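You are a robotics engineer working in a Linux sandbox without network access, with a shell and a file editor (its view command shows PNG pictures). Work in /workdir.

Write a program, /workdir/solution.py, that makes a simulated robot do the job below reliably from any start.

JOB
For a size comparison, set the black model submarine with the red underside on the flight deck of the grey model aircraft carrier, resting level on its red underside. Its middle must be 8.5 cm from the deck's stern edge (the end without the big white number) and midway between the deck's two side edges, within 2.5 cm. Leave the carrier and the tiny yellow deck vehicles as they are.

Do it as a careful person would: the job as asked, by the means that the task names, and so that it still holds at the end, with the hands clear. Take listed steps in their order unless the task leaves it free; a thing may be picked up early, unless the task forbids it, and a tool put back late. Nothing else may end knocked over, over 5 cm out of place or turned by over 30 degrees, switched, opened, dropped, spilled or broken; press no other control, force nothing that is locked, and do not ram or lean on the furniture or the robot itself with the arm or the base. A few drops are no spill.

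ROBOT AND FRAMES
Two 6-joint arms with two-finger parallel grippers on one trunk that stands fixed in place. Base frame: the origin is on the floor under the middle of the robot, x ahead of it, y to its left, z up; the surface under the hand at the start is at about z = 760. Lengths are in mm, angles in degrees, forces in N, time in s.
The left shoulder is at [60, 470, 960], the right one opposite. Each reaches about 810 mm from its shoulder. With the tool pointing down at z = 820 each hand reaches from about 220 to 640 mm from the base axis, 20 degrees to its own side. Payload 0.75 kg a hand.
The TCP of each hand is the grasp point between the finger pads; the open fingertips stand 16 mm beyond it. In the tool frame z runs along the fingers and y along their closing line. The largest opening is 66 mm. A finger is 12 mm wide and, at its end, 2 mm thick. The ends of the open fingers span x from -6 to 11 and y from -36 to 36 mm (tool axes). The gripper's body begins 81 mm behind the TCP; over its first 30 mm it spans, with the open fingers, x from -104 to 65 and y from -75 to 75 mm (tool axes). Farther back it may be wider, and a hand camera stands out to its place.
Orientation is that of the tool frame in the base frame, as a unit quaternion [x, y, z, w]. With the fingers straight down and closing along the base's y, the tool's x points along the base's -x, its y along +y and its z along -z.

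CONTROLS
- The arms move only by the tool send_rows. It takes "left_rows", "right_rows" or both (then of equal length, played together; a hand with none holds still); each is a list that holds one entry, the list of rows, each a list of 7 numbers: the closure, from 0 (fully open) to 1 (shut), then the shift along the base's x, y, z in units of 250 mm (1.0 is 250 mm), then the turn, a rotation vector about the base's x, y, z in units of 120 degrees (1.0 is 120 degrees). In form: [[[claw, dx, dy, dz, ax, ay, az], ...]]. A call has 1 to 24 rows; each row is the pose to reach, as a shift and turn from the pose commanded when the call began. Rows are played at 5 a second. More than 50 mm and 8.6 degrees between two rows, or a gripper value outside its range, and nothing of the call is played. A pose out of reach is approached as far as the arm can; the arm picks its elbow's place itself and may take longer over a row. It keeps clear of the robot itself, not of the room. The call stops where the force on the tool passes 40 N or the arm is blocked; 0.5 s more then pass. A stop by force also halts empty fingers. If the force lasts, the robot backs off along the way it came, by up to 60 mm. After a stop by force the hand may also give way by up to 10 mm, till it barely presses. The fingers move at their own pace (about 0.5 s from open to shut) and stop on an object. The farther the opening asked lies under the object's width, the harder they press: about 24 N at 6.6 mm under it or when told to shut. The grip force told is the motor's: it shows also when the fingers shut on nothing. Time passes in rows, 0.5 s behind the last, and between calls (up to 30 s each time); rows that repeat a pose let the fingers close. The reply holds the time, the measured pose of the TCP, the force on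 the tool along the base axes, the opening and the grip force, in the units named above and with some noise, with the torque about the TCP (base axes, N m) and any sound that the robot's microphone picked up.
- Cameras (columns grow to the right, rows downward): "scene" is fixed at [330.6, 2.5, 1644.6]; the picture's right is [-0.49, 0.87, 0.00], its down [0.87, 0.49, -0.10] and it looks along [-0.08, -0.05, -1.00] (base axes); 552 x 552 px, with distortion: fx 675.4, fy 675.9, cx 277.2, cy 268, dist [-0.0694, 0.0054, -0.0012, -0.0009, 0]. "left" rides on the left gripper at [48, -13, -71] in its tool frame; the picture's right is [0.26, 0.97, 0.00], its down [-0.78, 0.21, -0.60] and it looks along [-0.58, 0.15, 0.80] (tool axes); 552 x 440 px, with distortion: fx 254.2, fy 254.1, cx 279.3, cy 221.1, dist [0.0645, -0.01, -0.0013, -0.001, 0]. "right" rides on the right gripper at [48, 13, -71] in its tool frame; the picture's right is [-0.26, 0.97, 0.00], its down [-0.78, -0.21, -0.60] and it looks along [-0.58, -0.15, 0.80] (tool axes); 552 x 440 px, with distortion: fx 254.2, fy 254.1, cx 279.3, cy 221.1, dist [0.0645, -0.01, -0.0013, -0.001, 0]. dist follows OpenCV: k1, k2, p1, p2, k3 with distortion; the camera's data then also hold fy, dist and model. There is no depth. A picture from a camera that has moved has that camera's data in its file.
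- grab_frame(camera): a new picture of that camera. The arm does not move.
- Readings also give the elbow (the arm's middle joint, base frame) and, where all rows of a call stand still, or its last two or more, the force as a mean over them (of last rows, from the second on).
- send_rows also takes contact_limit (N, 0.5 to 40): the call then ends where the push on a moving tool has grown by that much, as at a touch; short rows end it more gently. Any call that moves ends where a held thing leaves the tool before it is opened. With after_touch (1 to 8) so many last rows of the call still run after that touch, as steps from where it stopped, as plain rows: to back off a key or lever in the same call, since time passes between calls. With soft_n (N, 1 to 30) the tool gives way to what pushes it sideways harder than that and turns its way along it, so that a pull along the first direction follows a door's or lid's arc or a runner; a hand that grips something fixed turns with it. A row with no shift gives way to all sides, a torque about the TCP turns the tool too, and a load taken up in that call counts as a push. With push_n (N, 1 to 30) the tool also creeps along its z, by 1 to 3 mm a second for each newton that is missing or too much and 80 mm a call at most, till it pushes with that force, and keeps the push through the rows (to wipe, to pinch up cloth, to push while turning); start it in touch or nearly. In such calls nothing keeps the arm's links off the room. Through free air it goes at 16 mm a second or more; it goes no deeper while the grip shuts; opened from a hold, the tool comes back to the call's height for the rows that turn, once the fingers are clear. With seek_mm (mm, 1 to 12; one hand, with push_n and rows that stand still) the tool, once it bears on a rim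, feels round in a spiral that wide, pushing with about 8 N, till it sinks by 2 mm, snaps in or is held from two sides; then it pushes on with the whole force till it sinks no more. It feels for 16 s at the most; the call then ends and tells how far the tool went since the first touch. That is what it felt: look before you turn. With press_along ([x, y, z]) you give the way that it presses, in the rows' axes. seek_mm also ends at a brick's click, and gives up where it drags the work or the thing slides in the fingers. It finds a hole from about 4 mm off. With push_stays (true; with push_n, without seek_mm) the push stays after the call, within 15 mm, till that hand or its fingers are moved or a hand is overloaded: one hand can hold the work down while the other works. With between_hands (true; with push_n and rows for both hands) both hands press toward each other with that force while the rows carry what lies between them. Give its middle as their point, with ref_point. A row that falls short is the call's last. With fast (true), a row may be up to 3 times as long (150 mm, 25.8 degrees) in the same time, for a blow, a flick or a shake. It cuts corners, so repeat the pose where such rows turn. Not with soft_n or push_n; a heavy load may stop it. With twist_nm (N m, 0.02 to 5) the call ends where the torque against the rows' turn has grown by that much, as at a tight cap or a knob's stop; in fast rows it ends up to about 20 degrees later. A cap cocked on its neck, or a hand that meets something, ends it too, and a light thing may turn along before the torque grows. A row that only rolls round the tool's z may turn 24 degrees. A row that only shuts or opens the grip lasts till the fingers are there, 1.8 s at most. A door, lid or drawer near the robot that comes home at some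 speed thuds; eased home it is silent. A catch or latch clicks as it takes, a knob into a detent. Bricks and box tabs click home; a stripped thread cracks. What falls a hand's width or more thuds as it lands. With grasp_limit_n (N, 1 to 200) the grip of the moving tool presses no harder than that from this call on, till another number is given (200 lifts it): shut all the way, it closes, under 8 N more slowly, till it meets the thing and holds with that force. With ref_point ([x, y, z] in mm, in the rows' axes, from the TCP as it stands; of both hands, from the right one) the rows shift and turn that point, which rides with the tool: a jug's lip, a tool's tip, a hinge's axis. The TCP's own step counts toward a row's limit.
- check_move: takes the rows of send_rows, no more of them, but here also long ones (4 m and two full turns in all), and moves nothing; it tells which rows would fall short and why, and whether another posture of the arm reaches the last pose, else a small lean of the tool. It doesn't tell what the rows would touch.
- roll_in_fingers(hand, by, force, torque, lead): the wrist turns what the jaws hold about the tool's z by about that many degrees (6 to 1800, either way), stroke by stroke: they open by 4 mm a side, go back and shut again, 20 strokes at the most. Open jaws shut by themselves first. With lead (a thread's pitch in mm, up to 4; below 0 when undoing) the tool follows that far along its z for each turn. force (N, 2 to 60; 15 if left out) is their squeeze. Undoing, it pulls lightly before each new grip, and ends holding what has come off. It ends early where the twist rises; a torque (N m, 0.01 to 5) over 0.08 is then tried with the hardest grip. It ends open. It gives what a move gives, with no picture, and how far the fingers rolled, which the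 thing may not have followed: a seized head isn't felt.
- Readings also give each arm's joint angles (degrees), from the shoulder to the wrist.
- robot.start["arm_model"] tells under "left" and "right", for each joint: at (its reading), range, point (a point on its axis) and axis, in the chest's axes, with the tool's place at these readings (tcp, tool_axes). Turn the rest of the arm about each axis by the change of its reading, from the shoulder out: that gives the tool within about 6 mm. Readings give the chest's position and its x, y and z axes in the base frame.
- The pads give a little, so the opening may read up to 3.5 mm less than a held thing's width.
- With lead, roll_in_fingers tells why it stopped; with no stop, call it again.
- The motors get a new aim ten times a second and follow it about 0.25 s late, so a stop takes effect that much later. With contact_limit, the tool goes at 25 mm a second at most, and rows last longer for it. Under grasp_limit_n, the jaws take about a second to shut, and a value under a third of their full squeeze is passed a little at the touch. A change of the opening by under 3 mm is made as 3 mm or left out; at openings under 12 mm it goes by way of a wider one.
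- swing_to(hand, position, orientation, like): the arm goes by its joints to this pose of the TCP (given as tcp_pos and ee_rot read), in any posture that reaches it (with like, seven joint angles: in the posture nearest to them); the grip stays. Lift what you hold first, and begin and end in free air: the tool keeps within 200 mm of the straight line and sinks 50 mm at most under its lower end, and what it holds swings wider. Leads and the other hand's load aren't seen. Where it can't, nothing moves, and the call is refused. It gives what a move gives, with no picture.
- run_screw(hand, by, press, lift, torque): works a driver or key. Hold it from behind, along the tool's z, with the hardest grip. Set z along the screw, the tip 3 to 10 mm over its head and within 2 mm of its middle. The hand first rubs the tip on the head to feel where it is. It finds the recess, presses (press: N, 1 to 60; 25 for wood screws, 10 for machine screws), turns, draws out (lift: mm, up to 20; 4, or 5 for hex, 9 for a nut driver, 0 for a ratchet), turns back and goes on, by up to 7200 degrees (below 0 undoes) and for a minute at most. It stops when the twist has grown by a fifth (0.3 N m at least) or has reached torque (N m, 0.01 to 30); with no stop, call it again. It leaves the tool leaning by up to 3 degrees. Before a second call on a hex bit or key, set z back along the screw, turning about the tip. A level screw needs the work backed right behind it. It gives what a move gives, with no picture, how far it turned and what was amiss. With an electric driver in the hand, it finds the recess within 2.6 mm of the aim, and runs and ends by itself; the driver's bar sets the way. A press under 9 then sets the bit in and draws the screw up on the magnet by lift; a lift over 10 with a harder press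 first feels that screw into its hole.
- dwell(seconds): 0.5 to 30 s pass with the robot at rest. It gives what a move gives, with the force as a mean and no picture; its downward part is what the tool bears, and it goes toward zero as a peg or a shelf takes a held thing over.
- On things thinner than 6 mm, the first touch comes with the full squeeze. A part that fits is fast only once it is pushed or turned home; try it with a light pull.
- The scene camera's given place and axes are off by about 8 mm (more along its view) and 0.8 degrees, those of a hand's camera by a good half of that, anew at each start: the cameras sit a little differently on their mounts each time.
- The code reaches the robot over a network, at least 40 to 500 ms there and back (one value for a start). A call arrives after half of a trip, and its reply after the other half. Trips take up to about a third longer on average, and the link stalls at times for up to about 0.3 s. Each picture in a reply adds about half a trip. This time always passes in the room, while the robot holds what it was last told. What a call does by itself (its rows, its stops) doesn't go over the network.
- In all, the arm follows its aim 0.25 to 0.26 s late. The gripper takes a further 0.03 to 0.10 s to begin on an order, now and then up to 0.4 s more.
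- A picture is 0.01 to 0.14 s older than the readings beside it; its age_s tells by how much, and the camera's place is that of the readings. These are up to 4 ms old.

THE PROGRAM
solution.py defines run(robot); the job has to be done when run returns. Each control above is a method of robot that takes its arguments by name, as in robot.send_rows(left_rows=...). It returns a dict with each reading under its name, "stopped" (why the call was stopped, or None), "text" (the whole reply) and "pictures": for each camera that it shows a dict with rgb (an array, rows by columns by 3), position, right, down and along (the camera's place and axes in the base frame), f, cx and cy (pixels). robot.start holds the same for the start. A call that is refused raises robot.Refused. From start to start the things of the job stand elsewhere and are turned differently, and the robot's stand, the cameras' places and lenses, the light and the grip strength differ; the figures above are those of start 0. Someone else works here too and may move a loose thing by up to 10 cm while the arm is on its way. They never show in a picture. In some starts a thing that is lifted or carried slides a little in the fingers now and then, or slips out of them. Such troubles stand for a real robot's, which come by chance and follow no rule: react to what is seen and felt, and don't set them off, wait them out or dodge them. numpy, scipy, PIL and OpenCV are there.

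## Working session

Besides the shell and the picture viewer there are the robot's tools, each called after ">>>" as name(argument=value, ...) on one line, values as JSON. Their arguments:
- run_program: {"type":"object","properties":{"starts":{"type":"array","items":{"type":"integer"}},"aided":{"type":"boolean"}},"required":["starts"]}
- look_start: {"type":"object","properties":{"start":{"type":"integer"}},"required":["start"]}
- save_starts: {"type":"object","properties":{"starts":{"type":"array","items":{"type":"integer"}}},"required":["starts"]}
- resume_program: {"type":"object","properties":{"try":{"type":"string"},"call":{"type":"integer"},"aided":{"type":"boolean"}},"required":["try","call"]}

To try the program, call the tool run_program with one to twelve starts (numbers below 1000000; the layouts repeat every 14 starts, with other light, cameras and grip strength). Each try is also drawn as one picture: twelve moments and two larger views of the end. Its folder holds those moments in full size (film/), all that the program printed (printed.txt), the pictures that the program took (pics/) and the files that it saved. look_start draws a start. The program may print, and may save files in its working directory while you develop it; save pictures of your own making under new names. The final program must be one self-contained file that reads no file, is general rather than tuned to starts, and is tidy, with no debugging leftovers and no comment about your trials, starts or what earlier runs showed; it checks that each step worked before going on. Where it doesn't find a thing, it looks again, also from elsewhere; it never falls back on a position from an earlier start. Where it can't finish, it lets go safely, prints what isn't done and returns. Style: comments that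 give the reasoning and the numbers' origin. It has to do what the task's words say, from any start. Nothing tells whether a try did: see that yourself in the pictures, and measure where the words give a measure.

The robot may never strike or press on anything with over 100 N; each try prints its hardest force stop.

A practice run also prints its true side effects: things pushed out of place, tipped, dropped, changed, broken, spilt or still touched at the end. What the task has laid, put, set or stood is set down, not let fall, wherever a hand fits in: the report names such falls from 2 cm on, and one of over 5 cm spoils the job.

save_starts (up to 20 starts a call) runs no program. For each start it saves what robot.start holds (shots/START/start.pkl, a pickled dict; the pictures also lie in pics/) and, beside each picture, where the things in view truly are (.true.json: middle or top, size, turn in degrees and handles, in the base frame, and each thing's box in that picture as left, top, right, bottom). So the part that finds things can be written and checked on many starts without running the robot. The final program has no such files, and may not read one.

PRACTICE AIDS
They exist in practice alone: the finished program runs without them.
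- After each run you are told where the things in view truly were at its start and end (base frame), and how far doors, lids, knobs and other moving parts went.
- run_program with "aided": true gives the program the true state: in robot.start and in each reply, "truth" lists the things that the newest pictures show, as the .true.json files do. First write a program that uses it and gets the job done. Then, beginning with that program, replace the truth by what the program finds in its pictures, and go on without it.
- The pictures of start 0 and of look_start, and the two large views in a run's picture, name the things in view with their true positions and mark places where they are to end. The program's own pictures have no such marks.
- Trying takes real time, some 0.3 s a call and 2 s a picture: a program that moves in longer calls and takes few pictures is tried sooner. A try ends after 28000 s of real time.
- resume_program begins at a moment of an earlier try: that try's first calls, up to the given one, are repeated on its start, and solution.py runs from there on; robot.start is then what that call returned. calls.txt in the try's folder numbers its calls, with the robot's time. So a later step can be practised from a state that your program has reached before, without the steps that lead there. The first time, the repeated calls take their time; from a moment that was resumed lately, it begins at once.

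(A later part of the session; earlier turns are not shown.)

```bash
cd /workdir; cat dev/p1_vision.py
```

```text
"""Set the model submarine on the aft flight deck of the model aircraft carrier.

The arm's readings are off by several millimetres and degrees, while the hull is only 18 mm
thick.  So the scene camera gives rough places only, and every fine move is aimed with the
hand's own camera: the fingertips show where that camera sits, the deck's paint shows how the
hand truly stands, and the submarine's outline shows where it lies, on the table or in the grip.
"""
from functools import lru_cache
from itertools import product

import cv2
import numpy as np
from scipy.ndimage import map_coordinates
from scipy.optimize import least_squares
from scipy.spatial.transform import Rotation

# ---------------------------------------------------------------------------------------------
# Shapes, in mm, measured on the models from rectified pictures.
# ---------------------------------------------------------------------------------------------
TABLE_Z = 760.0                 # given
BOARD_Z = TABLE_Z + 24.0        # the carrier's wooden display board
DECK_Z = TABLE_Z + 82.0

# Deck frame: x to the bow, y to port, z up.  Its origin is the spot that the job names: 85 mm
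# from the stern edge and midway between the side edges (which lie 51 mm to either side there).
DECK_OUTLINE = [(-87, 30), (-51, 27), (-50, 34), (-21, 35), (-16, 51), (211, 51), (298, 62),
                (310, 19), (424, 5), (474, -5), (475, -36), (411, -49), (339, -49), (294, -85),
                (37, -76), (34, -55), (-49, -45), (-64, -35), (-84, -28)]
DECK_PAINT = [  # (width, middle line) of each white or yellow mark
    (2.8, [(-80.7, 5.0), (45.7, 15.6), (289.1, 56.4)]),
    (2.6, [(-77.4, -1.1), (67.6, 1.2), (292.5, 45.8)]),
    (3.0, [(-62.6, -12.5), (66.1, -13.8), (295.3, 28.8)]),
    (3.0, [(-51.8, -19.0), (64.4, -22.3), (296.4, 23.1)]),
    (3.0, [(40.9, 21.4), (289.1, 62.1)]),
    (3.0, [(92.4, 47.5), (158.2, 42.8)]),
    (4.0, [(293.8, 5.1), (421.8, 3.1)]),
    (4.0, [(295.5, -41.3), (437.5, -30.1)]),
    (3.0, [(-86.6, 29.8), (-83.6, -27.6)]),
    (6.5, [(62.7, -31.0), (71.4, -31.0)]),
    (6.0, [(40.8, 30.8), (53.8, 32.2)])]
ISLAND = ((95, -75, 0), (160, -22, 86))     # box round the tower, masts included

# Submarine frame: x to its bow, z through the sail, the origin in the middle of the hull's axis.
HULL_X = [-65, -55, -45, -35, -25, 50, 56, 62, 67, 71, 73.5, 75]
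HULL_R = [1.5, 5.3, 7.2, 8.5, 8.9, 8.9, 8.6, 7.8, 6.6, 4.6, 2.7, 0.0]
HULL_RADIUS = 9.0
STERN_PLANES = (-63.0, -56.6, 12.0)         # red: aft edge, fore edge, half span
HATCHES = np.array([(-24.2, 0, 9.3), (-18.2, 0, 9.3), (14.8, 0, 9.3)])      # light, on top

# Tool frame: corners of the fingertip on the +y side, with y counted from its gripping face.
TIP_FRONT = np.array([8.0, 0.0, 16.0])
TIP_BACK = np.array([-2.0, 0.0, 16.0])
FINGER_EDGES = [(TIP_FRONT + (4.0, 10.6, -20), TIP_FRONT + (0, 2, 0)), (TIP_FRONT, TIP_BACK),
                (TIP_BACK, TIP_BACK + (-6.9, 1.9, -20))]


# ---------------------------------------------------------------------------------------------
# Geometry.  A pose is a 4 x 4 matrix.
# ---------------------------------------------------------------------------------------------
def pose(place=(0, 0, 0), yaw=0.0, pitch=0.0, roll=0.0):
    """Turned about z by yaw, then about its x by roll, then nose up by pitch (degrees)."""
    T = np.eye(4)
    T[:3, :3] = Rotation.from_euler("ZXY", [yaw, roll, -pitch], degrees=True).as_matrix()
    T[:3, 3] = place
    return T


def nudged(T, shift, turn=(0, 0, 0)):
    """T shifted, and turned about its own origin by a rotation vector (degrees, outer axes)."""
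    out = T.copy()
    out[:3, :3] = Rotation.from_rotvec(turn, degrees=True).as_matrix() @ T[:3, :3]
    out[:3, 3] += shift
    return out


def gap(A, B):
    """The shift and the rotation vector (degrees) that take pose A to pose B, as six numbers."""
    turn = Rotation.from_matrix(B[:3, :3] @ A[:3, :3].T).as_rotvec(degrees=True)
    return np.r_[B[:3, 3] - A[:3, 3], turn]


def apply(T, points):
    return np.asarray(points, float) @ T[:3, :3].T + T[:3, 3]


def heading(T):
    return np.degrees(np.arctan2(T[1, 0], T[0, 0]))


def level(T):
    return pose(T[:3, 3], heading(T))


def between(A, B, share):
    return nudged(A, *np.split(gap(A, B) * share, 2))


def pitch_of(T):
    return np.degrees(np.arcsin(T[2, 0]))


def roll_of(T):
    return np.degrees(np.arctan2(T[2, 1], T[2, 2]))


def unit(v):
    return v / np.linalg.norm(v, axis=-1, keepdims=True)


inv = np.linalg.inv
norm = np.linalg.norm


class Raster:
    """A grid of points on a plane z = 0, for looking at that plane from straight above."""

    def __init__(self, x0, x1, y0, y1, step):
        x, y = np.meshgrid(np.arange(x0, x1, step), np.arange(y0, y1, step))
        self.points = np.stack([x, y, np.zeros_like(x)], -1).astype(float)
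        self.x, self.y, self.step = self.points[..., 0], self.points[..., 1], step

    def polygon(self, corners):
        pixels = (np.array(corners) - self.points[0, 0, :2]) / self.step
        mask = np.zeros(self.x.shape, np.uint8)
        return cv2.fillPoly(mask, [np.round(pixels).astype(np.int32)], 1) > 0


def blur(image, sigma):
    return cv2.GaussianBlur(image.astype(np.float32), (0, 0), sigma)


# ---------------------------------------------------------------------------------------------
# Pictures
# ---------------------------------------------------------------------------------------------
class View:
    """A picture with its lens and the camera's pose (x right, y down, z along the view)."""

    def __init__(self, picture):
        self.rgb = picture["rgb"].astype(np.float32)
        self.focal = np.array([picture["f"], picture.get("fy", picture["f"])])
        self.centre = np.array([picture["cx"], picture["cy"]])
        self.dist = picture.get("dist", np.zeros(5))
        axes = np.array([picture["right"], picture["down"], picture["along"]], float).T
        self.pose = pose(picture["position"])
        self.pose[:3, :3] = Rotation.from_matrix(axes).as_matrix()

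    @property
    def eye(self):
        return self.pose[:3, 3]

    def project(self, points):
        local = (points - self.eye) @ self.pose[:3, :3]
        depth = np.maximum(local[..., 2], 1.0)
        # Far outside the picture the distortion polynomial would fold points back into it.
        x, y = (np.clip(local[..., k] / depth, -1.5, 1.5) for k in (0, 1))
        k1, k2, p1, p2, k3 = self.dist
        r2 = x * x + y * y
        radial = 1 + r2 * (k1 + r2 * (k2 + r2 * k3))
        bent = np.stack([x * radial + 2 * p1 * x * y + p2 * (r2 + 2 * x * x),
                         y * radial + p1 * (r2 + 2 * y * y) + 2 * p2 * x * y], -1)
        return bent * self.focal + self.centre

    def inside(self, pixels, margin=1):
        size = np.array(self.rgb.shape[1::-1])
        return ((pixels >= margin) & (pixels <= size - 1 - margin)).all(-1)

    def black_out(self, points):
        """Paint over the convex hull of these points."""
        cv2.fillConvexPoly(self.rgb, cv2.convexHull(self.project(points).astype(np.int32)), 0)

    def rectify(self, points):
        """The colours seen at a grid of points, and which of the points are in the picture."""
        pixels = self.project(points).astype(np.float32)
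        colours = cv2.remap(self.rgb, pixels, None, cv2.INTER_LINEAR,
                            borderMode=cv2.BORDER_REPLICATE)
        return colours, self.inside(pixels)


def sample(image, pixels):
    return map_coordinates(image, [pixels[..., 1], pixels[..., 0]], order=1, mode="nearest")


def with_normals(view, points, outward):
    """Pixels of outline points, and their outward unit normals in the picture."""
    pixels = view.project(points)
    return pixels, unit(view.project(points + 0.1 * outward) - pixels)


def fit_outline(view, brightness, outline, sigma, reaches, least_step, marks=lambda x: [], x=0):
    """Move a dark thing's outline onto the edges in the picture.

    outline(x) gives pixels and outward normals for the corrections x, whose expected sizes are
    sigma.  Each round looks `reach` pixels either way for the steepest rise in brightness.
    marks(x) gives further misses to be made small, in units of their expected error.
    Returns x, and which outline points then lie on an edge and which are in the picture.
    """
    x = x + np.zeros(len(sigma))
    for reach in reaches:
        pixels, normals = outline(x)
        offsets = np.arange(-reach, reach + 0.1, 0.25)
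        line = pixels[:, None] + offsets[:, None] * normals[:, None]
        rise = (sample(brightness, line + normals[:, None])
                - sample(brightness, line - normals[:, None]))
        best = (rise * (1 - 0.4 * (offsets / reach) ** 2)).argmax(1)
        edge = line[np.arange(len(line)), best]
        seen = view.inside(pixels, 3)
        found = seen & (rise[np.arange(len(line)), best] > least_step)

        def misses(x):
            return ((outline(x)[0] - edge) * normals).sum(1)

        def residuals(x):
            # A Cauchy loss on the edges alone: strays count little, the prior stays quadratic.
            miss = misses(x)[found] / (0.25 * reach)
            return np.r_[np.sign(miss) * np.sqrt(np.log1p(miss ** 2)), marks(x), x / sigma]

        x = least_squares(residuals, x, x_scale=sigma, max_nfev=12).x
    return x, found & (abs(misses(x)) < 1.2), seen


# ------------------------------------------- the deck ----------------------------------------
class DeckPlan(Raster):
    """The deck's paint, drawn from the stern up to x = bow_end."""

    def __init__(self, bow_end, step):
        super().__init__(-100, bow_end, -90, 70, step)
        self.paint = np.zeros(self.x.shape, np.float32)
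        for width, corners in DECK_PAINT:
            for a, b in zip(np.array(corners[:-1]), np.array(corners[1:])):
                t = unit(b - a)
                along = (self.points[..., :2] - a) @ t
                across = (self.points[..., :2] - a) @ (-t[1], t[0])
                cover = (np.clip((width / 2 - abs(across)) / step + 0.5, 0, 1)
                         * np.clip(np.minimum(along, norm(b - a) - along) / step + 0.7, 0, 1))
                self.paint = np.maximum(self.paint, cover.astype(np.float32))
        (x0, _, _), (x1, y1, _) = ISLAND
        island = (self.x > x0) & (self.x < x1) & (self.y < y1)
        self.flat = self.polygon(DECK_OUTLINE) & ~island
        # Zero on average, so that a surface that is bright all over scores nothing.
        self.pattern = (blur(self.paint, 1.5 / step) - blur(self.paint, 5 / step)) * self.flat


AFT_DECK = DeckPlan(220, 1.0)       # as much as a hand's camera sees
WHOLE_DECK = DeckPlan(480, 1.0)
ROUGH_DECK = DeckPlan(300, 2.0)


def painted(view, points, step):
    """Thin bright marks (0 to 1) at a grid of points, the level round them, and what is seen."""
    colours, seen = view.rectify(points)
    red = np.ascontiguousarray(colours[..., 0])     # white and yellow both stand out in red
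    size = int(9 / step) | 1                        # wider than any mark
    ground = cv2.morphologyEx(red, cv2.MORPH_OPEN, np.ones((size, size), np.uint8))
    full = np.minimum(0.7 * ground + 15, np.maximum(255 - ground, 30))
    return np.clip((red - ground) / full, 0, 1) * seen, ground, seen


def search_deck(view, plan, guess, span, turns):
    """Best match of the paint for each turn, within span of the guess; the best ones first."""
    area = Raster(-100 - span, plan.x.max() + span + 1, -90 - span, 70 + span, plan.step)
    matches = []
    for turn in turns:
        turned = guess @ pose(yaw=turn)
        marks = painted(view, apply(turned, area.points), plan.step)[0]
        scores = cv2.matchTemplate(blur(marks, 1 / plan.step), plan.pattern, cv2.TM_CCORR)
        _, score, _, (i, j) = cv2.minMaxLoc(scores)
        matches.append((score, turned @ pose((i * plan.step - span, j * plan.step - span, 0))))
    return [match for _, match in sorted(matches, key=lambda m: -m[0])]


def fit_deck(view, plan, guess, shift_sigma, turn_sigma):
    """Align the paint with the picture in all six axes, turning about the camera.

    Returns the deck's pose as this camera sees it, the correlation, and the area used (mm2).
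    """
    prior = np.repeat([shift_sigma, np.radians(turn_sigma)], 3) ** -2.0
    in_camera = inv(view.pose) @ guess
    x = np.zeros(6)
    for sigma in [3.0] * 6 + [2.0] * 6 + [1.2] * 6:
        deck = nudged(view.pose, x[:3], np.degrees(x[3:])) @ in_camera
        points = apply(deck, plan.points)
        marks, ground, seen = painted(view, points, plan.step)
        if (seen & plan.flat).sum() < 2000:
            return deck, 0.0, 0
        # Fingers, arms and the submarine are much darker than the deck; so is the floor astern.
        lit = (ground > 0.55 * np.percentile(ground[seen & plan.flat], 70)) | (plan.x < -78)
        use = (cv2.erode((seen & lit).astype(np.uint8), np.ones((5, 5))) > 0) & plan.flat
        cover = blur(use, sigma) + 1e-3
        image, model = blur(marks * use, sigma) / cover, blur(plan.paint * use, sigma) / cover
        if use.sum() < 2000 or min(model[use].std(), image[use].std()) < 0.01:
            return deck, 0.0, 0
        gain, bias = np.polyfit(model[use], image[use], 1)
        miss = image[use] - gain * model[use] - bias
        # How the model's brightness along each ray changes as the deck moves in space.
        rays, up = points[use] - view.eye, deck[:3, 2]
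        slope = np.stack(np.gradient(model)[::-1], -1)[use] @ deck[:3, :2].T
        slope -= np.outer((slope * rays).sum(1) / (rays @ up), up)
        J = -gain * np.c_[slope, np.cross(rays, slope)]
        # Blurred samples are not independent: about 4 pi sigma^2 of them count as one.
        noise = max(1.5 * miss.std(), 0.02)
        weighted = J.T / (noise ** 2 + miss ** 2) / (4 * np.pi * sigma ** 2)
        x += np.linalg.solve(weighted @ J + np.diag(prior), weighted @ miss - prior * x)
    return deck, np.corrcoef(model[use], image[use])[0, 1], int(use.sum())


def deck_in_scene(view):
    """The deck's pose in a scene picture, at any place and turn before the robot, or None."""
    rough = search_deck(view, ROUGH_DECK, pose((450, 0, DECK_Z)), 560, range(0, 360, 3))
    fits = []
    for guess in rough[:3]:
        guess = search_deck(view, AFT_DECK, guess, 12, (-2, -1, 0, 1, 2))[0]
        fits.append(fit_deck(view, WHOLE_DECK, guess, 8.0, 0.8))    # the camera's stated errors
    deck, match, area = max(fits, key=lambda fit: fit[1])
    if match < 0.6 or area < 12000:
        return None
    # The deck's height is known better than its distance from the camera.
    ray = deck[:3, 3] - view.eye
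    return pose(view.eye + ray * (DECK_Z - view.eye[2]) / ray[2], heading(deck))


def deck_in_hand_view(view, guess, span, turn_sigma, plan=AFT_DECK):
    """The deck's pose as a hand's camera sees it, within span of the guess, or None."""
    turns = np.linspace(-1, 1, 11) * (4 if span < 30 else 10 if span < 100 else 15)
    starts = search_deck(view, plan, guess, span, turns)[:3]
    deck, match, area = max((fit_deck(view, plan, start, 3 * turn_sigma + 2, turn_sigma)
                             for start in starts), key=lambda fit: fit[1])
    view.match = (round(match, 2), area)  #DBG
    return deck if match > 0.75 and area > 3000 else None


# ----------------------------------------- the fingers ---------------------------------------
def camera_shift(view, opening):
    """How far a hand's camera sits from its stated place (view in the tool frame), or None."""
    t = np.linspace(0.15, 0.85, 10)[:, None]
    points = np.concatenate([a + t * (b - a) for a, b in FINGER_EDGES]) + (0, opening / 2, 0)
    ways = np.repeat([unit(b - a) for a, b in FINGER_EDGES], len(t), 0)
    points, ways = np.r_[points, points * (1, -1, 1)], np.r_[ways, -ways * (1, -1, 1)]
    outward = np.cross(unit(points - view.eye), ways)
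    brightness = blur(np.log(view.rgb.mean(2) + 15), 0.8)

    # Try every shift up to 18 mm, four times the stated error, and refine the best.
    shifts = np.stack(np.meshgrid(*[np.arange(-18.0, 18.1)] * 3), -1).reshape(-1, 1, 3)
    pixels, normals = view.project(points - shifts), with_normals(view, points, outward)[1]
    rise = sample(brightness, pixels + 2 * normals) - sample(brightness, pixels - 2 * normals)
    rough = shifts[np.clip(rise, -0.3, 0.4).mean(1).argmax(), 0]
    x, on_edge, _ = fit_outline(view, brightness,
                                lambda x: with_normals(view, points - rough - x, outward),
                                np.full(3, 3.0), (3, 2, 2), 0.08)
    if on_edge.reshape(2, -1).mean(1).min() < 0.55:
        return None
    # Measured on a gripped hull: the edges put the camera 1.1 mm too near the fingers' middle.
    return rough + x + (0, 1.1 * np.sign(view.eye[1]), 0)


# ---------------------------------------- the submarine --------------------------------------
def redness(rgb):
    """About 0.45 on the red paint, 0 on anything grey and under 0.15 on wood."""
    r, g, b = np.moveaxis(rgb, -1, 0)
    return (r - 2 * g + b) / (r + g + b + 30)


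def lightness(rgb):
    """Falls by 1.5 or more from wood or deck to either hull colour, little between the two."""
    return np.log(rgb + 8) @ np.float32([1.0, 1.5, -0.5])


def search_sub(view, frame, area, turns):
    """Best (score, pose) of a dark hull with red stern planes on the plane z = 0 of frame."""
    colours, seen = view.rectify(apply(frame, area.points))
    red = np.clip((redness(colours) - 0.12) / 0.2, 0, 1) * seen
    # Against wood the hull is told by its lack of colour, against the grey deck by its darkness.
    warmth = (colours[..., 0] - colours[..., 2]) / (colours[..., 0] + colours[..., 2] + 10)
    grey = np.clip((0.25 - warmth) / 0.15, 0, 1) * np.clip((190 - colours[..., 1]) / 60, 0, 1)
    disc = cv2.getStructuringElement(cv2.MORPH_ELLIPSE, (int(30 / area.step) | 1,) * 2)
    dark = np.clip(cv2.morphologyEx(lightness(colours), cv2.MORPH_BLACKHAT, disc) - 0.3, 0, 1)
    hulls = [np.maximum(hull, red) * seen for hull in (grey, dark)]

    def mean_over(image, part, rim):
        kernel = part / part.sum() - rim / rim.sum()
        return np.maximum(cv2.filter2D(image.astype(np.float32), -1, kernel.astype(np.float32),
                                       borderType=cv2.BORDER_CONSTANT), 0)

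    half = area.step * np.ceil(85 / area.step)
    stamp = Raster(-half, half + 0.1, -half, half + 0.1, area.step).points
    aft, fore, span = STERN_PLANES
    best = (0.0, frame)
    for turn in turns:
        x, y, _ = np.moveaxis(apply(pose(yaw=-turn), stamp), -1, 0)
        out = np.hypot(y, np.maximum(x - 75, 0)) - np.interp(x, HULL_X, HULL_R)
        body, rim = (out < -1) & (x > fore), (out > 2) & (out < 9) & (x > fore + 5)
        planes = (x > aft - 1) & (x < fore + 1) & (abs(y) > 4) & (abs(y) < span)
        astern = (x > aft - 14) & (x < aft - 5) & (abs(y) < span)
        scores = (np.maximum(*(mean_over(hull, body, rim) for hull in hulls))
                  * np.sqrt(mean_over(red, planes, astern)))
        j, i = np.unravel_index(scores.argmax(), scores.shape)
        if scores[j, i] > best[0]:
            best = (scores[j, i], frame @ pose(area.points[j, i], turn))
    return best


def sub_outline(view, sub):
    """Pixels and outward normals: both flanks, then the bow's cap, then the stern planes."""
    x = np.r_[np.arange(-50.0, 56, 4), 58, 62, 65, 68, 70.5, 72.5, 74]
    radius = np.interp(x, HULL_X, HULL_R)
    taper = np.interp(x - 0.5, HULL_X, HULL_R) - np.interp(x + 0.5, HULL_X, HULL_R)
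    eye = apply(inv(sub), view.eye)
    toward = unit(eye * (0, 1, 1))
    # On each cross section, the two points where the line of sight grazes the hull.
    sine = np.clip((radius - taper * (eye[0] - x)) / norm(eye[1:]), -0.95, 0.95)[:, None]
    points, outward = [], []
    for side in (1, -1):
        radial = sine * toward + side * np.sqrt(1 - sine ** 2) * np.cross((1, 0, 0), toward)
        points.append(np.outer(x, (1, 0, 0)) + radius[:, None] * radial)
        outward.append(radial + np.outer(taper, (1, 0, 0)))
    aft, fore, span = STERN_PLANES
    for y in (-10.5, -9, -7.5, 7.5, 9, 10.5):
        points.append([(aft, y, 0), (fore, y, 0)])
        outward.append([(-1, 0, 0), (1, 0, 0)])
    points, outward = np.concatenate(points), unit(np.concatenate(outward))
    return with_normals(view, apply(sub, points), outward @ sub[:3, :3].T)


def hull_skin(view, sub, x):
    """The hull's visible side unrolled: its colours, its points, and the roll of each row."""
    eye = apply(inv(sub), view.eye)
    rolls = np.degrees(np.arctan2(-eye[1], eye[2])) + np.arange(-66, 66.1, 1.5)
    x, angle = np.meshgrid(x, np.radians(rolls))
    radius = np.interp(x, HULL_X, HULL_R)
    points = apply(sub, np.stack([x, -radius * np.sin(angle), radius * np.cos(angle)], -1))
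    return view.rectify(points)[0], points, rolls


def find_hatches(view, sub):
    """The pixels of the three hatches and the roll that they show, or None."""
    x = np.arange(-40, 30, 0.25)
    colours, points, rolls = hull_skin(view, sub, x)
    # Glints run along the hull, so only what is short that way counts: a hatch is 3 mm wide.
    green = blur(np.log(colours[..., 1] + 15), 1.5)
    spots = cv2.morphologyEx(green, cv2.MORPH_TOPHAT, np.ones((1, 19), np.uint8))
    strength = blur(spots, 3) - blur(spots, 9)
    shift, scale = np.meshgrid(np.arange(-11, 11, 0.25), np.arange(0.9, 1.105, 0.01))
    columns = np.searchsorted(x, shift.reshape(-1, 1) + scale.reshape(-1, 1) * HATCHES[:, 0])
    each = strength[:, columns]
    row, best = np.unravel_index((each.min(-1) + each.mean(-1)).argmax(), each.shape[:2])
    if each[row, best].min() < 0.04:
        return None
    centres = []
    for column in columns[best]:
        window = np.s_[max(row - 9, 0):row + 10, max(column - 9, 0):column + 10]
        peak = spots[window].max()
        weight = np.clip(spots[window] - 0.3 * peak, 0, 0.3 * peak)
        centres.append(np.average(points[window].reshape(-1, 3), 0, weight.ravel()))
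    return view.project(np.array(centres)), rolls[row]


def fit_sub(view, guess, sigma, reaches=(8, 5, 3)):
    """Refine the submarine's pose; sigma for its x, y, z, yaw and pitch, whatever its roll.

    Returns the pose, the share of the outline in the picture that lies on edges, and whether the
    hatches were seen.  Without them the roll is the guess's and the distance is rough.
    """
    def unrolled(T):
        return pose(T[:3, 3], heading(T), pitch_of(T))

    def moved(x):
        return start @ pose(x[:3], x[3], x[4]) @ pose(roll=roll + x[5])

    # Anything far brighter than the hull is levelled, or the deck's lines would pass for edges.
    brightness = lightness(view.rgb)
    hull = np.median(lightness(hull_skin(view, guess, np.arange(-40.0, 50))[0]))
    brightness = blur(np.minimum(brightness, hull + 1.6), 0.7)
    start, roll = unrolled(guess), roll_of(guess)
    x, on_edge, seen = fit_outline(view, brightness, lambda x: sub_outline(view, moved(x)),
                                   np.r_[sigma, 0.1], reaches, 0.25)
    hatches = find_hatches(view, unrolled(moved(x)))
    if hatches is not None:
        pixels, roll = hatches
        x, on_edge, seen = fit_outline(
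            view, brightness, lambda x: sub_outline(view, moved(x)), np.r_[sigma, 10], (3, 2, 2),
            0.25, lambda x: (view.project(apply(moved(x), HATCHES)) - pixels).ravel() / 0.25, x)
    return moved(x), on_edge.sum() / max(seen.sum(), 30), hatches is not None
```

```bash
cd /workdir; cat dev/p2_arm.py dev/p3_plan.py
```

```text
# ---------------------------------------------------------------------------------------------
# The arm
# ---------------------------------------------------------------------------------------------
FULL_OPENING = 66.0
JOINTS = [0, 1, 3, 4, 5, 6]     # the third of the seven readings belongs to no joint
# Friction: after a reversal a joint stands still until its command has moved on by twice this
# (degrees; command minus reading).  At the shoulder that makes some 25 mm of height.
PLAY = np.array([0.18, 1.1, 0.5, 0.1, 0.15, 0.1])
# Likely errors of the joint readings (degrees): most of the stated 2 to 6 arise in the wrist.
OFFSET_SIGMA = np.array([1.0, 1.0, 1.0, 3.0, 3.0, 3.0])
WRIST = 200.0                   # from the TCP back to the wrist's centre
# From the shoulder to the wrist.  At 606 the elbow is straight; the nearer to that, the more the
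# joints' friction reads as a force on the tool, until it trips the 40 N stop.
WRIST_REACH, EASY_REACH = 592.0, 565.0


class Trouble(Exception):
    """A step did not work out; the message says which."""


class Hand:
    """One arm with its gripper and camera.  Poses are the true ones, as far as they are known."""

    def __init__(self, link, side):
        self.link, self.side = link, side
        start = link.robot.start
        model = start["arm_model"][side]
        chest = pose(start["chest position"])
        chest[:3, :3] = np.array(start["chest axes"]).T
        self.home = np.array(model["at"])[JOINTS]
        self.limits = np.array(model["range"])[JOINTS].T
        self.pivots = apply(chest, np.array(model["point"])[JOINTS])
        self.axes = unit(np.array(model["axis"])[JOINTS] @ chest[:3, :3].T)
        tool = pose(model["tcp"])
        tool[:3, :3] = Rotation.from_matrix(np.array(model["tool_axes"]).T).as_matrix()
        self.home_pose = chest @ tool
        self.shoulder = self.pivots[1]
        self.mount = inv(self.read_pose) @ View(start["pictures"][side]).pose
        self.stated_mount = self.mount
        self.offsets = np.zeros(6)      # true joint angles minus their readings
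        self.slack = np.zeros(6)        # where each joint stands in its play, -1 to 1
        self.closure = 0.0

    def reading(self, name):
        return np.array(self.link.last[f"{self.side}_{name}"], float)

    @property
    def read_pose(self):
        T = pose(self.reading("tcp_pos"))
        T[:3, :3] = Rotation.from_quat(self.reading("ee_rot")).as_matrix()
        return T

    @property
    def joints(self):
        return self.reading("joint angles")[JOINTS]

    @property
    def opening(self):
        return float(self.reading("grip_width"))

    @property
    def holding(self):
        """Told to shut, yet open by about the hull's 18 mm."""
        return self.closure == 1 and 12 < self.opening < 26

    def pose_with(self, offsets):
        q = self.joints
        return self.forward(q + offsets)[0] @ inv(self.forward(q)[0]) @ self.read_pose

    @property
    def pose(self):
        return self.pose_with(self.offsets)

    def forward(self, q):
        """The tool's pose at joint angles q, and its Jacobian (mm and degrees per degree)."""
        turns = Rotation.from_rotvec(self.axes * (q - self.home)[:, None], degrees=True)
        T, axes, pivots = np.eye(4), [], []
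        for turn, axis, pivot in zip(turns.as_matrix(), self.axes, self.pivots):
            axes.append(T[:3, :3] @ axis)
            pivots.append(apply(T, pivot))
            joint = np.eye(4)
            joint[:3, :3], joint[:3, 3] = turn, pivot - turn @ pivot
            T = T @ joint
        T = T @ self.home_pose
        return T, np.c_[np.radians(np.cross(axes, T[:3, 3] - pivots)), axes].T

    def stretch(self, T):
        return norm(apply(T, (0, 0, -WRIST)) - self.shoulder)

    def solve(self, target, margin=0.0):
        """Joint readings that put the tool truly at target, or None.

        The elbow is up and the wrist bent down, as at the start, so that no move between two
        solutions passes the straight wrist, where the forearm would have to spin.
        """
        if self.stretch(target) > WRIST_REACH + 7:
            return None
        way = apply(target, (0, 0, -WRIST)) - self.shoulder
        home_way = apply(self.home_pose, (0, 0, -WRIST)) - self.shoulder
        bearing = np.degrees(np.arctan2(way[1], way[0]) - np.arctan2(home_way[1], home_way[0]))
        q = np.array([self.home[0] + bearing * self.axes[0, 2], 35.0, 70.0, 0.0, 60.0, 0.0])
        last_turn = inv(self.forward(q)[0]) @ target
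        q[5] = -heading(last_turn)
        for _ in range(40):
            T, J = self.forward(q)
            miss = gap(T, target)
            if abs(miss).max() < 0.01:
                break
            step = np.linalg.solve(J.T @ J + 1e-4 * np.eye(6), J.T @ miss)
            q += step * min(1.0, 20 / abs(step).max())
        else:
            return None
        if q[4] < 0:
            q += (0, 0, 0, 180, -2 * q[4], 180)
        q = (q - self.offsets + 180) % 360 - 180
        within = (q > self.limits[0] + margin).all() and (q < self.limits[1] - margin).all()
        return q if within and q[2] > 15 and q[4] > 3 * margin and abs(q[3]) < 110 else None

    def drawn_in(self, T, reach=EASY_REACH):
        """T, moved level towards the shoulder as far as it takes to come within that reach."""
        way = apply(T, (0, 0, -WRIST)) - self.shoulder
        out = norm(way[:2]) - np.sqrt(reach ** 2 - way[2] ** 2)
        return nudged(T, -max(out, 0) * unit(way * (1, 1, 0)))

    def send(self, steps, **options):
        """Play shifts and turns (mm, degrees) from the commanded pose; returns why it stopped."""
        rows = [[self.closure, *(step[:3] / 250), *(step[3:] / 120)] for step in steps]
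        self.link.last = self.link.robot.send_rows(
            **{f"{self.side}_rows": [np.array(rows).tolist()]}, **options)
        return self.link.last["stopped"]

    def move(self, target, speed=120.0, by_joints=False, **options):
        """One go at target (speed in mm/s), in a straight line or with the joints turning evenly.

        The command leads by the play that each joint has to cross, so that small moves and
        reversals arrive too.  Returns why the move was stopped, or None.
        """
        q0, q1 = self.joints, self.solve(target)
        if q1 is None:
            raise Trouble(f"the {self.side} hand cannot reach {target[:3, 3].round()}")
        q1 = q1 + self.solve_bias()
        way = np.sign(q1 - q0) * (abs(q1 - q0) > 0.08)
        # Four fifths only: falling short is made good by the next go, overshooting is not.
        slack = np.where(abs(q1 - q0) > 1, 1.0, 0.8) * way
        slack = np.where((slack - self.slack) * way > 0, slack, self.slack)
        first, last = q0 + PLAY * self.slack, q1 + PLAY * slack
        begin, end = self.forward(first)[0], self.forward(last)[0]
        whole = gap(begin, end)
        # Rows last 0.2 s and may differ by 50 mm and 8.6 degrees.
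        count = int(np.ceil(max(norm(whole[:3]) / (0.2 * speed), norm(whole[3:]) / 6, 1)))
        if by_joints:
            count = max(count, int(np.ceil(abs(q1 - q0).max() / 3)))
            path = [self.forward(q)[0] for q in np.linspace(first, last, count + 1)]
        else:
            path = [between(begin, end, k / count) for k in range(count + 1)]
        path += path[-1:] * 2           # time to settle
        stopped = None
        while len(path) > 1 and not stopped:
            stopped = self.send([gap(path[0], T) for T in path[1:21]], **options)
            path = path[20:]
        moved = self.joints - q0
        self.slack = np.where(abs(moved) > 0.4, np.sign(moved),
                              np.clip((last - self.joints) / PLAY, -1, 1))
        if stopped:                     # a stop puts the command where the tool is
            self.slack = np.zeros(6)
        return stopped

    def solve_bias(self):
        """The readings' rounding and the model's error here, so that moves are purely relative."""
        T, J = self.forward(self.joints)
        return np.linalg.solve(J.T @ J + 0.01 * np.eye(6), J.T @ gap(self.read_pose, T))

    def go(self, target, tolerance=6.0, **options):
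        """Move through free air until the TCP is within tolerance (mm) of target."""
        stops, holding = 0, self.holding
        for _ in range(4):
            stopped = self.move(target, **options)
            self.link.note('   go', self.side, target[:3, 3].round(), 'miss', gap(self.pose, target).round(1), stopped, self.reading('contact_force'), self.joints, self.opening)  #DBG
            if holding and not self.holding:
                raise Trouble("the submarine slipped out of the fingers")
            if stopped:
                # On a stretched arm friction alone can read 40 N, so one more slow go is fair.
                stops, options["speed"] = stops + 1, 30
                if stops > 1:
                    raise Trouble(f"the {self.side} hand was stopped: {stopped}")
            elif norm(gap(self.pose, target)[:3]) < tolerance:
                return
        if norm(gap(self.pose, target)[:3]) > tolerance + 10:
            raise Trouble(f"the {self.side} hand does not get to {target[:3, 3].round()}")

    def lower(self, distance, up):
        """Go on down by that much, in ever smaller steps: the joints stick and slip by 1 mm."""
        bottom, q0, sent = self.pose[2, 3] - distance, self.joints, 0.0
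        # Something in the way is pressed by no more than 8 mm of command, some 6 N.
        while (left := self.pose[2, 3] - bottom) > 0.5 and sent < distance + 8:
            step = max(0.65 * left, 1.0)
            shift = np.r_[-step * up / up[2], 0, 0, 0]
            sent += step
            if self.send([shift / 2, shift, shift]):
                break
        self.link.note('   lower', distance, 'left', self.pose[2, 3] - bottom, 'sent', sent, self.reading('contact_force'))  #DBG
        self.slack = np.where(abs(self.joints - q0) > 0.15, np.sign(self.joints - q0), self.slack)

    def swing_tips(self, shift):
        """Shift the tips along their closing line by the wrist alone, which has little play."""
        wrist = pose((0, 0, -WRIST))
        self.move(self.pose @ wrist @ pose(roll=-np.degrees(shift / WRIST)) @ inv(wrist))

    def set_opening(self, width, seconds=0.8, **options):
        """Open or shut the fingers evenly over that time."""
        begin = 1 - self.opening / FULL_OPENING
        self.closure = float(np.clip(1 - width / FULL_OPENING, 0, 1))
        closures = np.linspace(begin, self.closure, max(round(seconds / 0.2), 1) + 1)[1:]
        rows = [[float(np.clip(c, 0, 1)), 0, 0, 0, 0, 0, 0] for c in [*closures, self.closure]]
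        self.link.last = self.link.robot.send_rows(**{f"{self.side}_rows": [rows]}, **options)
        self.link.note('   opening', width, self.opening, self.reading('gripper_force'), self.link.last['stopped'])  #DBG

    def look(self):
        """A picture, with the camera placed by what is known of the arm and the mount."""
        view = self.link.picture(self.side)
        view.read_pose = view.pose
        view.pose = self.tool_at(view) @ self.mount
        self.link.log[-1].update(pose=view.pose, tool=self.tool_at(view), job={k: getattr(self.link.job, k, None) for k in ('deck', 'sub', 'held')})  #DBG
        return view

    def tool_at(self, view):
        """The tool's pose when the picture was taken: the arm may have crept since its reading."""
        return self.pose @ inv(self.read_pose) @ view.read_pose @ inv(self.stated_mount)


class Link:
    """The robot and its newest readings."""

    def __init__(self, robot):
        self.robot, self.last = robot, robot.start
        self.log = []; self.notes = open('notes.txt', 'w'); self.truth = robot.start.get('truth')  #DBG

    def picture(self, camera):
        reply = self.robot.grab_frame(camera=camera)  #DBG
        self.truth = reply.get('truth'); self.log.append(dict(tag=camera + ' %.0f' % self.last['t'], cam=camera, pic=reply['pictures'][camera], truth=self.truth, read={k: v for k, v in self.last.items() if k not in ('pictures', 'text', 'arm_model')}))  #DBG
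        self.note('PIC', len(self.log) - 1, camera, [(o.get('centre', o.get('top')), o['yaw'], o.get('tilt')) for o in (self.truth or []) if o['name'] in ('model submarine', 'aft flight deck')])  #DBG
        return View(reply['pictures'][camera])  #DBG
        return View(self.robot.grab_frame(camera=camera)["pictures"][camera])

    def note(self, *a):  #DBG
        with np.printoptions(suppress=True, precision=1, floatmode='fixed', linewidth=200): print('%5.1f' % self.last['t'], *[round(float(x), 2) if isinstance(x, (float, np.floating)) else x for x in a], file=self.notes, flush=True)  #DBG


# ---------------------------------------------------------------------------------------------
# Choosing a grasp
# ---------------------------------------------------------------------------------------------
# What the gripper has to keep off, as boxes in the deck frame.
OBSTACLES = np.array([
    ((-114, -119, -90), (522, 93, BOARD_Z - DECK_Z)),       # display board, plus 1.5 mm
    ((-88, -58, -90), (35, 55, 0)),                         # hull and deck: aft,
    ((35, -86, -90), (330, 90, 0)),                         # amidships,
    ((330, -62, -90), (478, 25, 0)),                        # bow
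    ((-8, -58, 0), (8, -43, 12)),                           # gun mount on the starboard edge
    ((305, -82, 0), (330, -62, 45)),                        # radar mast
    ((160, -10, 0), (275, 25, 22)),                         # the yellow vehicles
    ISLAND], float)
TRAVEL_Z = DECK_Z + 125.0       # the tips pass the island's masts by 20 mm and more
# The tip's lowest corner; felt on the table, it reaches 1.8 mm farther than it looks.
TIP = TIP_BACK + (0, 0, 1.8)
# The carrier stands loose and is light: a fingertip that touches the deck as it opens drags the
# stern along.  So there the tips stay three times the error of the height clear.
TABLE_GAP, DECK_GAP = 0.5, 3.0
RELEASE = 30.0                  # the opening that leaves 6 mm to either side of the hull
SUB_SKIN = np.array([(x, y, z) for x in range(-75, 76, 25) for y in (-12, 12) for z in (-9, 9)])


def gripper_points(opening):
    """Points on the gripper's skin (tool frame), from side views of it."""
    def block(near, far, rows):
        # Each end is (x0, x1, y0, y1, z); both sides of the tool are filled.
        layers = np.linspace(near, far, rows)
        return [(x, side * y, z) for x0, x1, y0, y1, z in layers for side in (1, -1)
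                for x in np.linspace(x0, x1, 3) for y in np.linspace(y0, y1, 3)]

    w = opening / 2
    return np.array(block((-2, 8, w, w + 2, TIP[2]), (-28, 24, w, w + 28, -56), 19)     # fingers
                    + block((-33, 18, 0, 77, -80), (-33, 18, 0, 77, -108), 3)           # rail
                    + block((35, 63, 0, 24, -70), (35, 63, 0, 24, -95), 2)              # camera
                    + block((-104, -62, 0, 23, -95), (-118, -62, 0, 23, -135), 3)       # bracket
                    + block((-38, 38, 0, 38, -125), (-38, 38, 0, 38, -235), 4))         # wrist


def distances(points, deck):
    """From each point to the carrier or the table; below zero inside."""
    points = apply(inv(deck), points)[:, None]
    outside = np.maximum(OBSTACLES[:, 0] - points, points - OBSTACLES[:, 1])
    distance = (norm(np.maximum(outside, 0), axis=-1) + np.minimum(outside.max(-1), 0)).min(1)
    return np.minimum(distance, points[:, 0, 2] + DECK_Z - TABLE_Z)


def clearance(tool, opening, deck):
    """The gripper's least gap, after allowing 3 degrees of error about the tips."""
    local = gripper_points(opening)
    return (distances(apply(tool, local), deck) - 0.05 * (TIP[2] - local[:, 2])).min()


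def grip_depth(lean, opening, sub):
    """How far the tips (2 mm thick) may pass the axis of a hull that lies there."""
    room = HULL_RADIUS - (DECK_GAP if sub[2, 3] > DECK_Z - 20 else TABLE_GAP)
    return (room - (opening / 2 + 2) * np.sin(np.radians(abs(lean)))) / np.cos(np.radians(lean))


class Stance:
    """The fingers close across the hull; the hand slants along it by pitch and across by lean.

    The camera looks 36 degrees off the fingers, so with a pitch near that it looks straight down
    on hull and deck.  Slanting also brings the wrist up to 130 mm nearer to the shoulder, without
    which a far carrier is out of reach.  `turn` says which end of the hull the camera is over
    and `along` where the hull is taken: astern of the sail, which begins 27 mm before the middle.
    The tips pass the hull's axis by `depth`.
    """

    def __init__(self, hand, turn, pitch, along, lean, opening, depth):
        self.hand, self.turn, self.lean, self.opening = hand, turn, lean, opening
        self.up = pose(roll=lean)[:3, 2]
        slant = pose(roll=lean) @ pose(yaw=turn, pitch=pitch) @ pose(roll=180)
        self.tool = nudged(slant, (along, 0, 0) - (depth + apply(slant, TIP) @ self.up) * self.up)
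        self.text = f"{hand.side} turn {turn} pitch {pitch} along {along} lean {lean} open {opening} depth {depth:.1f}"  #DBG

    def over(self, sub, height):
        """The tool's pose that much above its last, coming down in the plane of its fingers."""
        tool, up = level(sub) @ self.tool, level(sub)[:3, :3] @ self.up
        # The lowest 25 mm are straight; above them the arm need not stretch any farther.
        reach = max(self.hand.stretch(nudged(tool, 25 * up)), self.hand.stretch(tool), EASY_REACH)
        return self.hand.drawn_in(nudged(tool, up * height / up[2]), reach)

    def rate(self, sub, deck):
        """(cost, joints) with the hull there; None if the way down is obstructed or too far."""
        stretch, top = self.hand.stretch(level(sub) @ self.tool), TRAVEL_Z - sub[2, 3]
        if stretch > WRIST_REACH:
            return None
        room = np.inf
        for height in np.arange(0, top, 20):
            room = min(room, clearance(self.over(sub, height + 3), self.opening, deck))
            if room < 0:
                return None
        joints = self.hand.solve(self.over(sub, 0), margin=3.0)
        if joints is None or self.hand.solve(self.over(sub, top), margin=3.0) is None:
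            return None
        # A nearly straight elbow or wrist is twitchy.
        return 0.5 * max(stretch - EASY_REACH, 0) + max(25 - joints[4], 0), joints


def plan_move(hands, sub, goals, deck):
    """The cheapest (stance at the submarine, stance at the goal, goal), or None.

    goals are (extra cost, pose).  A cost of 1 is about as bad as a degree of lean at the goal.
    The two leans may differ, as the round hull can be rolled by their difference when taken.
    """
    places = [sub] + [goal for _, goal in goals]

    @lru_cache(None)
    def rate(place, posture, lean, opening):
        return Stance(*posture, lean, opening, 3.0).rate(places[place], deck)

    choices, leans = [], range(-20, 21, 5)
    for place, lean, end_lean, opening in product(range(1, len(places)), leans, leans, (40, 34, 28)):
        depth = grip_depth(lean, opening, sub)
        # A depth of 3 is three times its error; the hull's fins let it roll by 25 degrees.
        if depth > 3 and abs(end_lean) <= 15 and abs(lean - end_lean) <= 15:
            # Where the lower tip wants a shallower grip than is safe, the hull drops a little.
            depth = min(depth, max(grip_depth(end_lean, RELEASE, places[place]) + 0.7, 3.5), 6.5)
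            cost = (goals[place - 1][0] + abs(end_lean) + 0.3 * abs(lean) + 6.5 - depth
                    + 0.2 * abs(lean - end_lean - roll_of(sub)) + 0.3 * (40 - opening))
            choices += [(cost + 0.3 * abs(posture[2] - 30) + 0.2 * abs(posture[3] + 5),
                         place, posture, lean, end_lean, opening, depth)
                        for posture in product(hands, (0, 180), (0, 10, 20, 25, 30, 35, 40),
                                               (10, -5, -20))]
    best, least = None, np.inf
    for cost, place, posture, lean, end_lean, opening, depth in sorted(choices, key=lambda c: c[0]):
        if cost >= least:
            break
        last = rate(place, posture, end_lean, RELEASE)
        first = last and rate(0, posture, lean, opening)
        if first:
            # A long turn of a joint swings the load about.
            cost += first[0] + last[0] + 0.1 * max(abs(last[1] - first[1]).max() - 60, 0)
            if cost < least:
                best, least = (Stance(*posture, lean, opening, depth),
                               Stance(*posture, end_lean, RELEASE, depth), places[place]), cost
    return best


def is_free(hand, route, held, deck):
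    """Whether gripper and submarine can follow these poses in straight lines."""
    joints = hand.solve(route[0])
    for begin, end in zip(route, route[1:]):
        way = gap(begin, end)
        for share in np.linspace(0, 1, int(max(norm(way[:3]) / 12, norm(way[3:]) / 5)) + 2):
            tool = between(begin, end, share)
            joints, before = hand.solve(tool), joints
            if (joints is None or before is None or abs(joints - before).max() > 25
                    or clearance(tool, 2 * HULL_RADIUS, deck) < 0
                    or distances(apply(tool @ held, SUB_SKIN), deck).min() < 5):
                return False
    return True


def plan_route(pick, place, sub, goal, held, deck):
    """The lowest free route from just above sub to just above goal; None if there is none.

    A hull that slips should not fall far, nor off the table, nor among the deck's vehicles.  So
    it goes low along the table to abeam of the goal, and only there rises and crosses the board.
    """
    def abeam(y, z):
        return place.hand.drawn_in(nudged(
            place.over(goal, 0), deck[:3, 1] * (y - (inv(deck) @ goal)[1, 3]) + (0, 0, z)), WRIST_REACH)

    start, y = pick.over(sub, 20), (inv(deck) @ sub)[1, 3]
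    climb = sub[2, 3] - goal[2, 3]
    routes = [[]] if abs(climb) < 10 else []
    for lift in (30, 60, 90):
        if climb < -10:
            routes += [[abeam(side, climb + 20), abeam(side, lift), place.over(goal, lift)]
                       for side in (-155, -170)]
        top = max(climb, 0) + lift
        routes.append([pick.over(sub, top - climb), abeam(y, top), place.over(goal, top)])
    for route in routes:
        route = [start, *route, place.over(goal, 30)]
        if is_free(pick.hand, route, held, deck):
            return route
    return None
```

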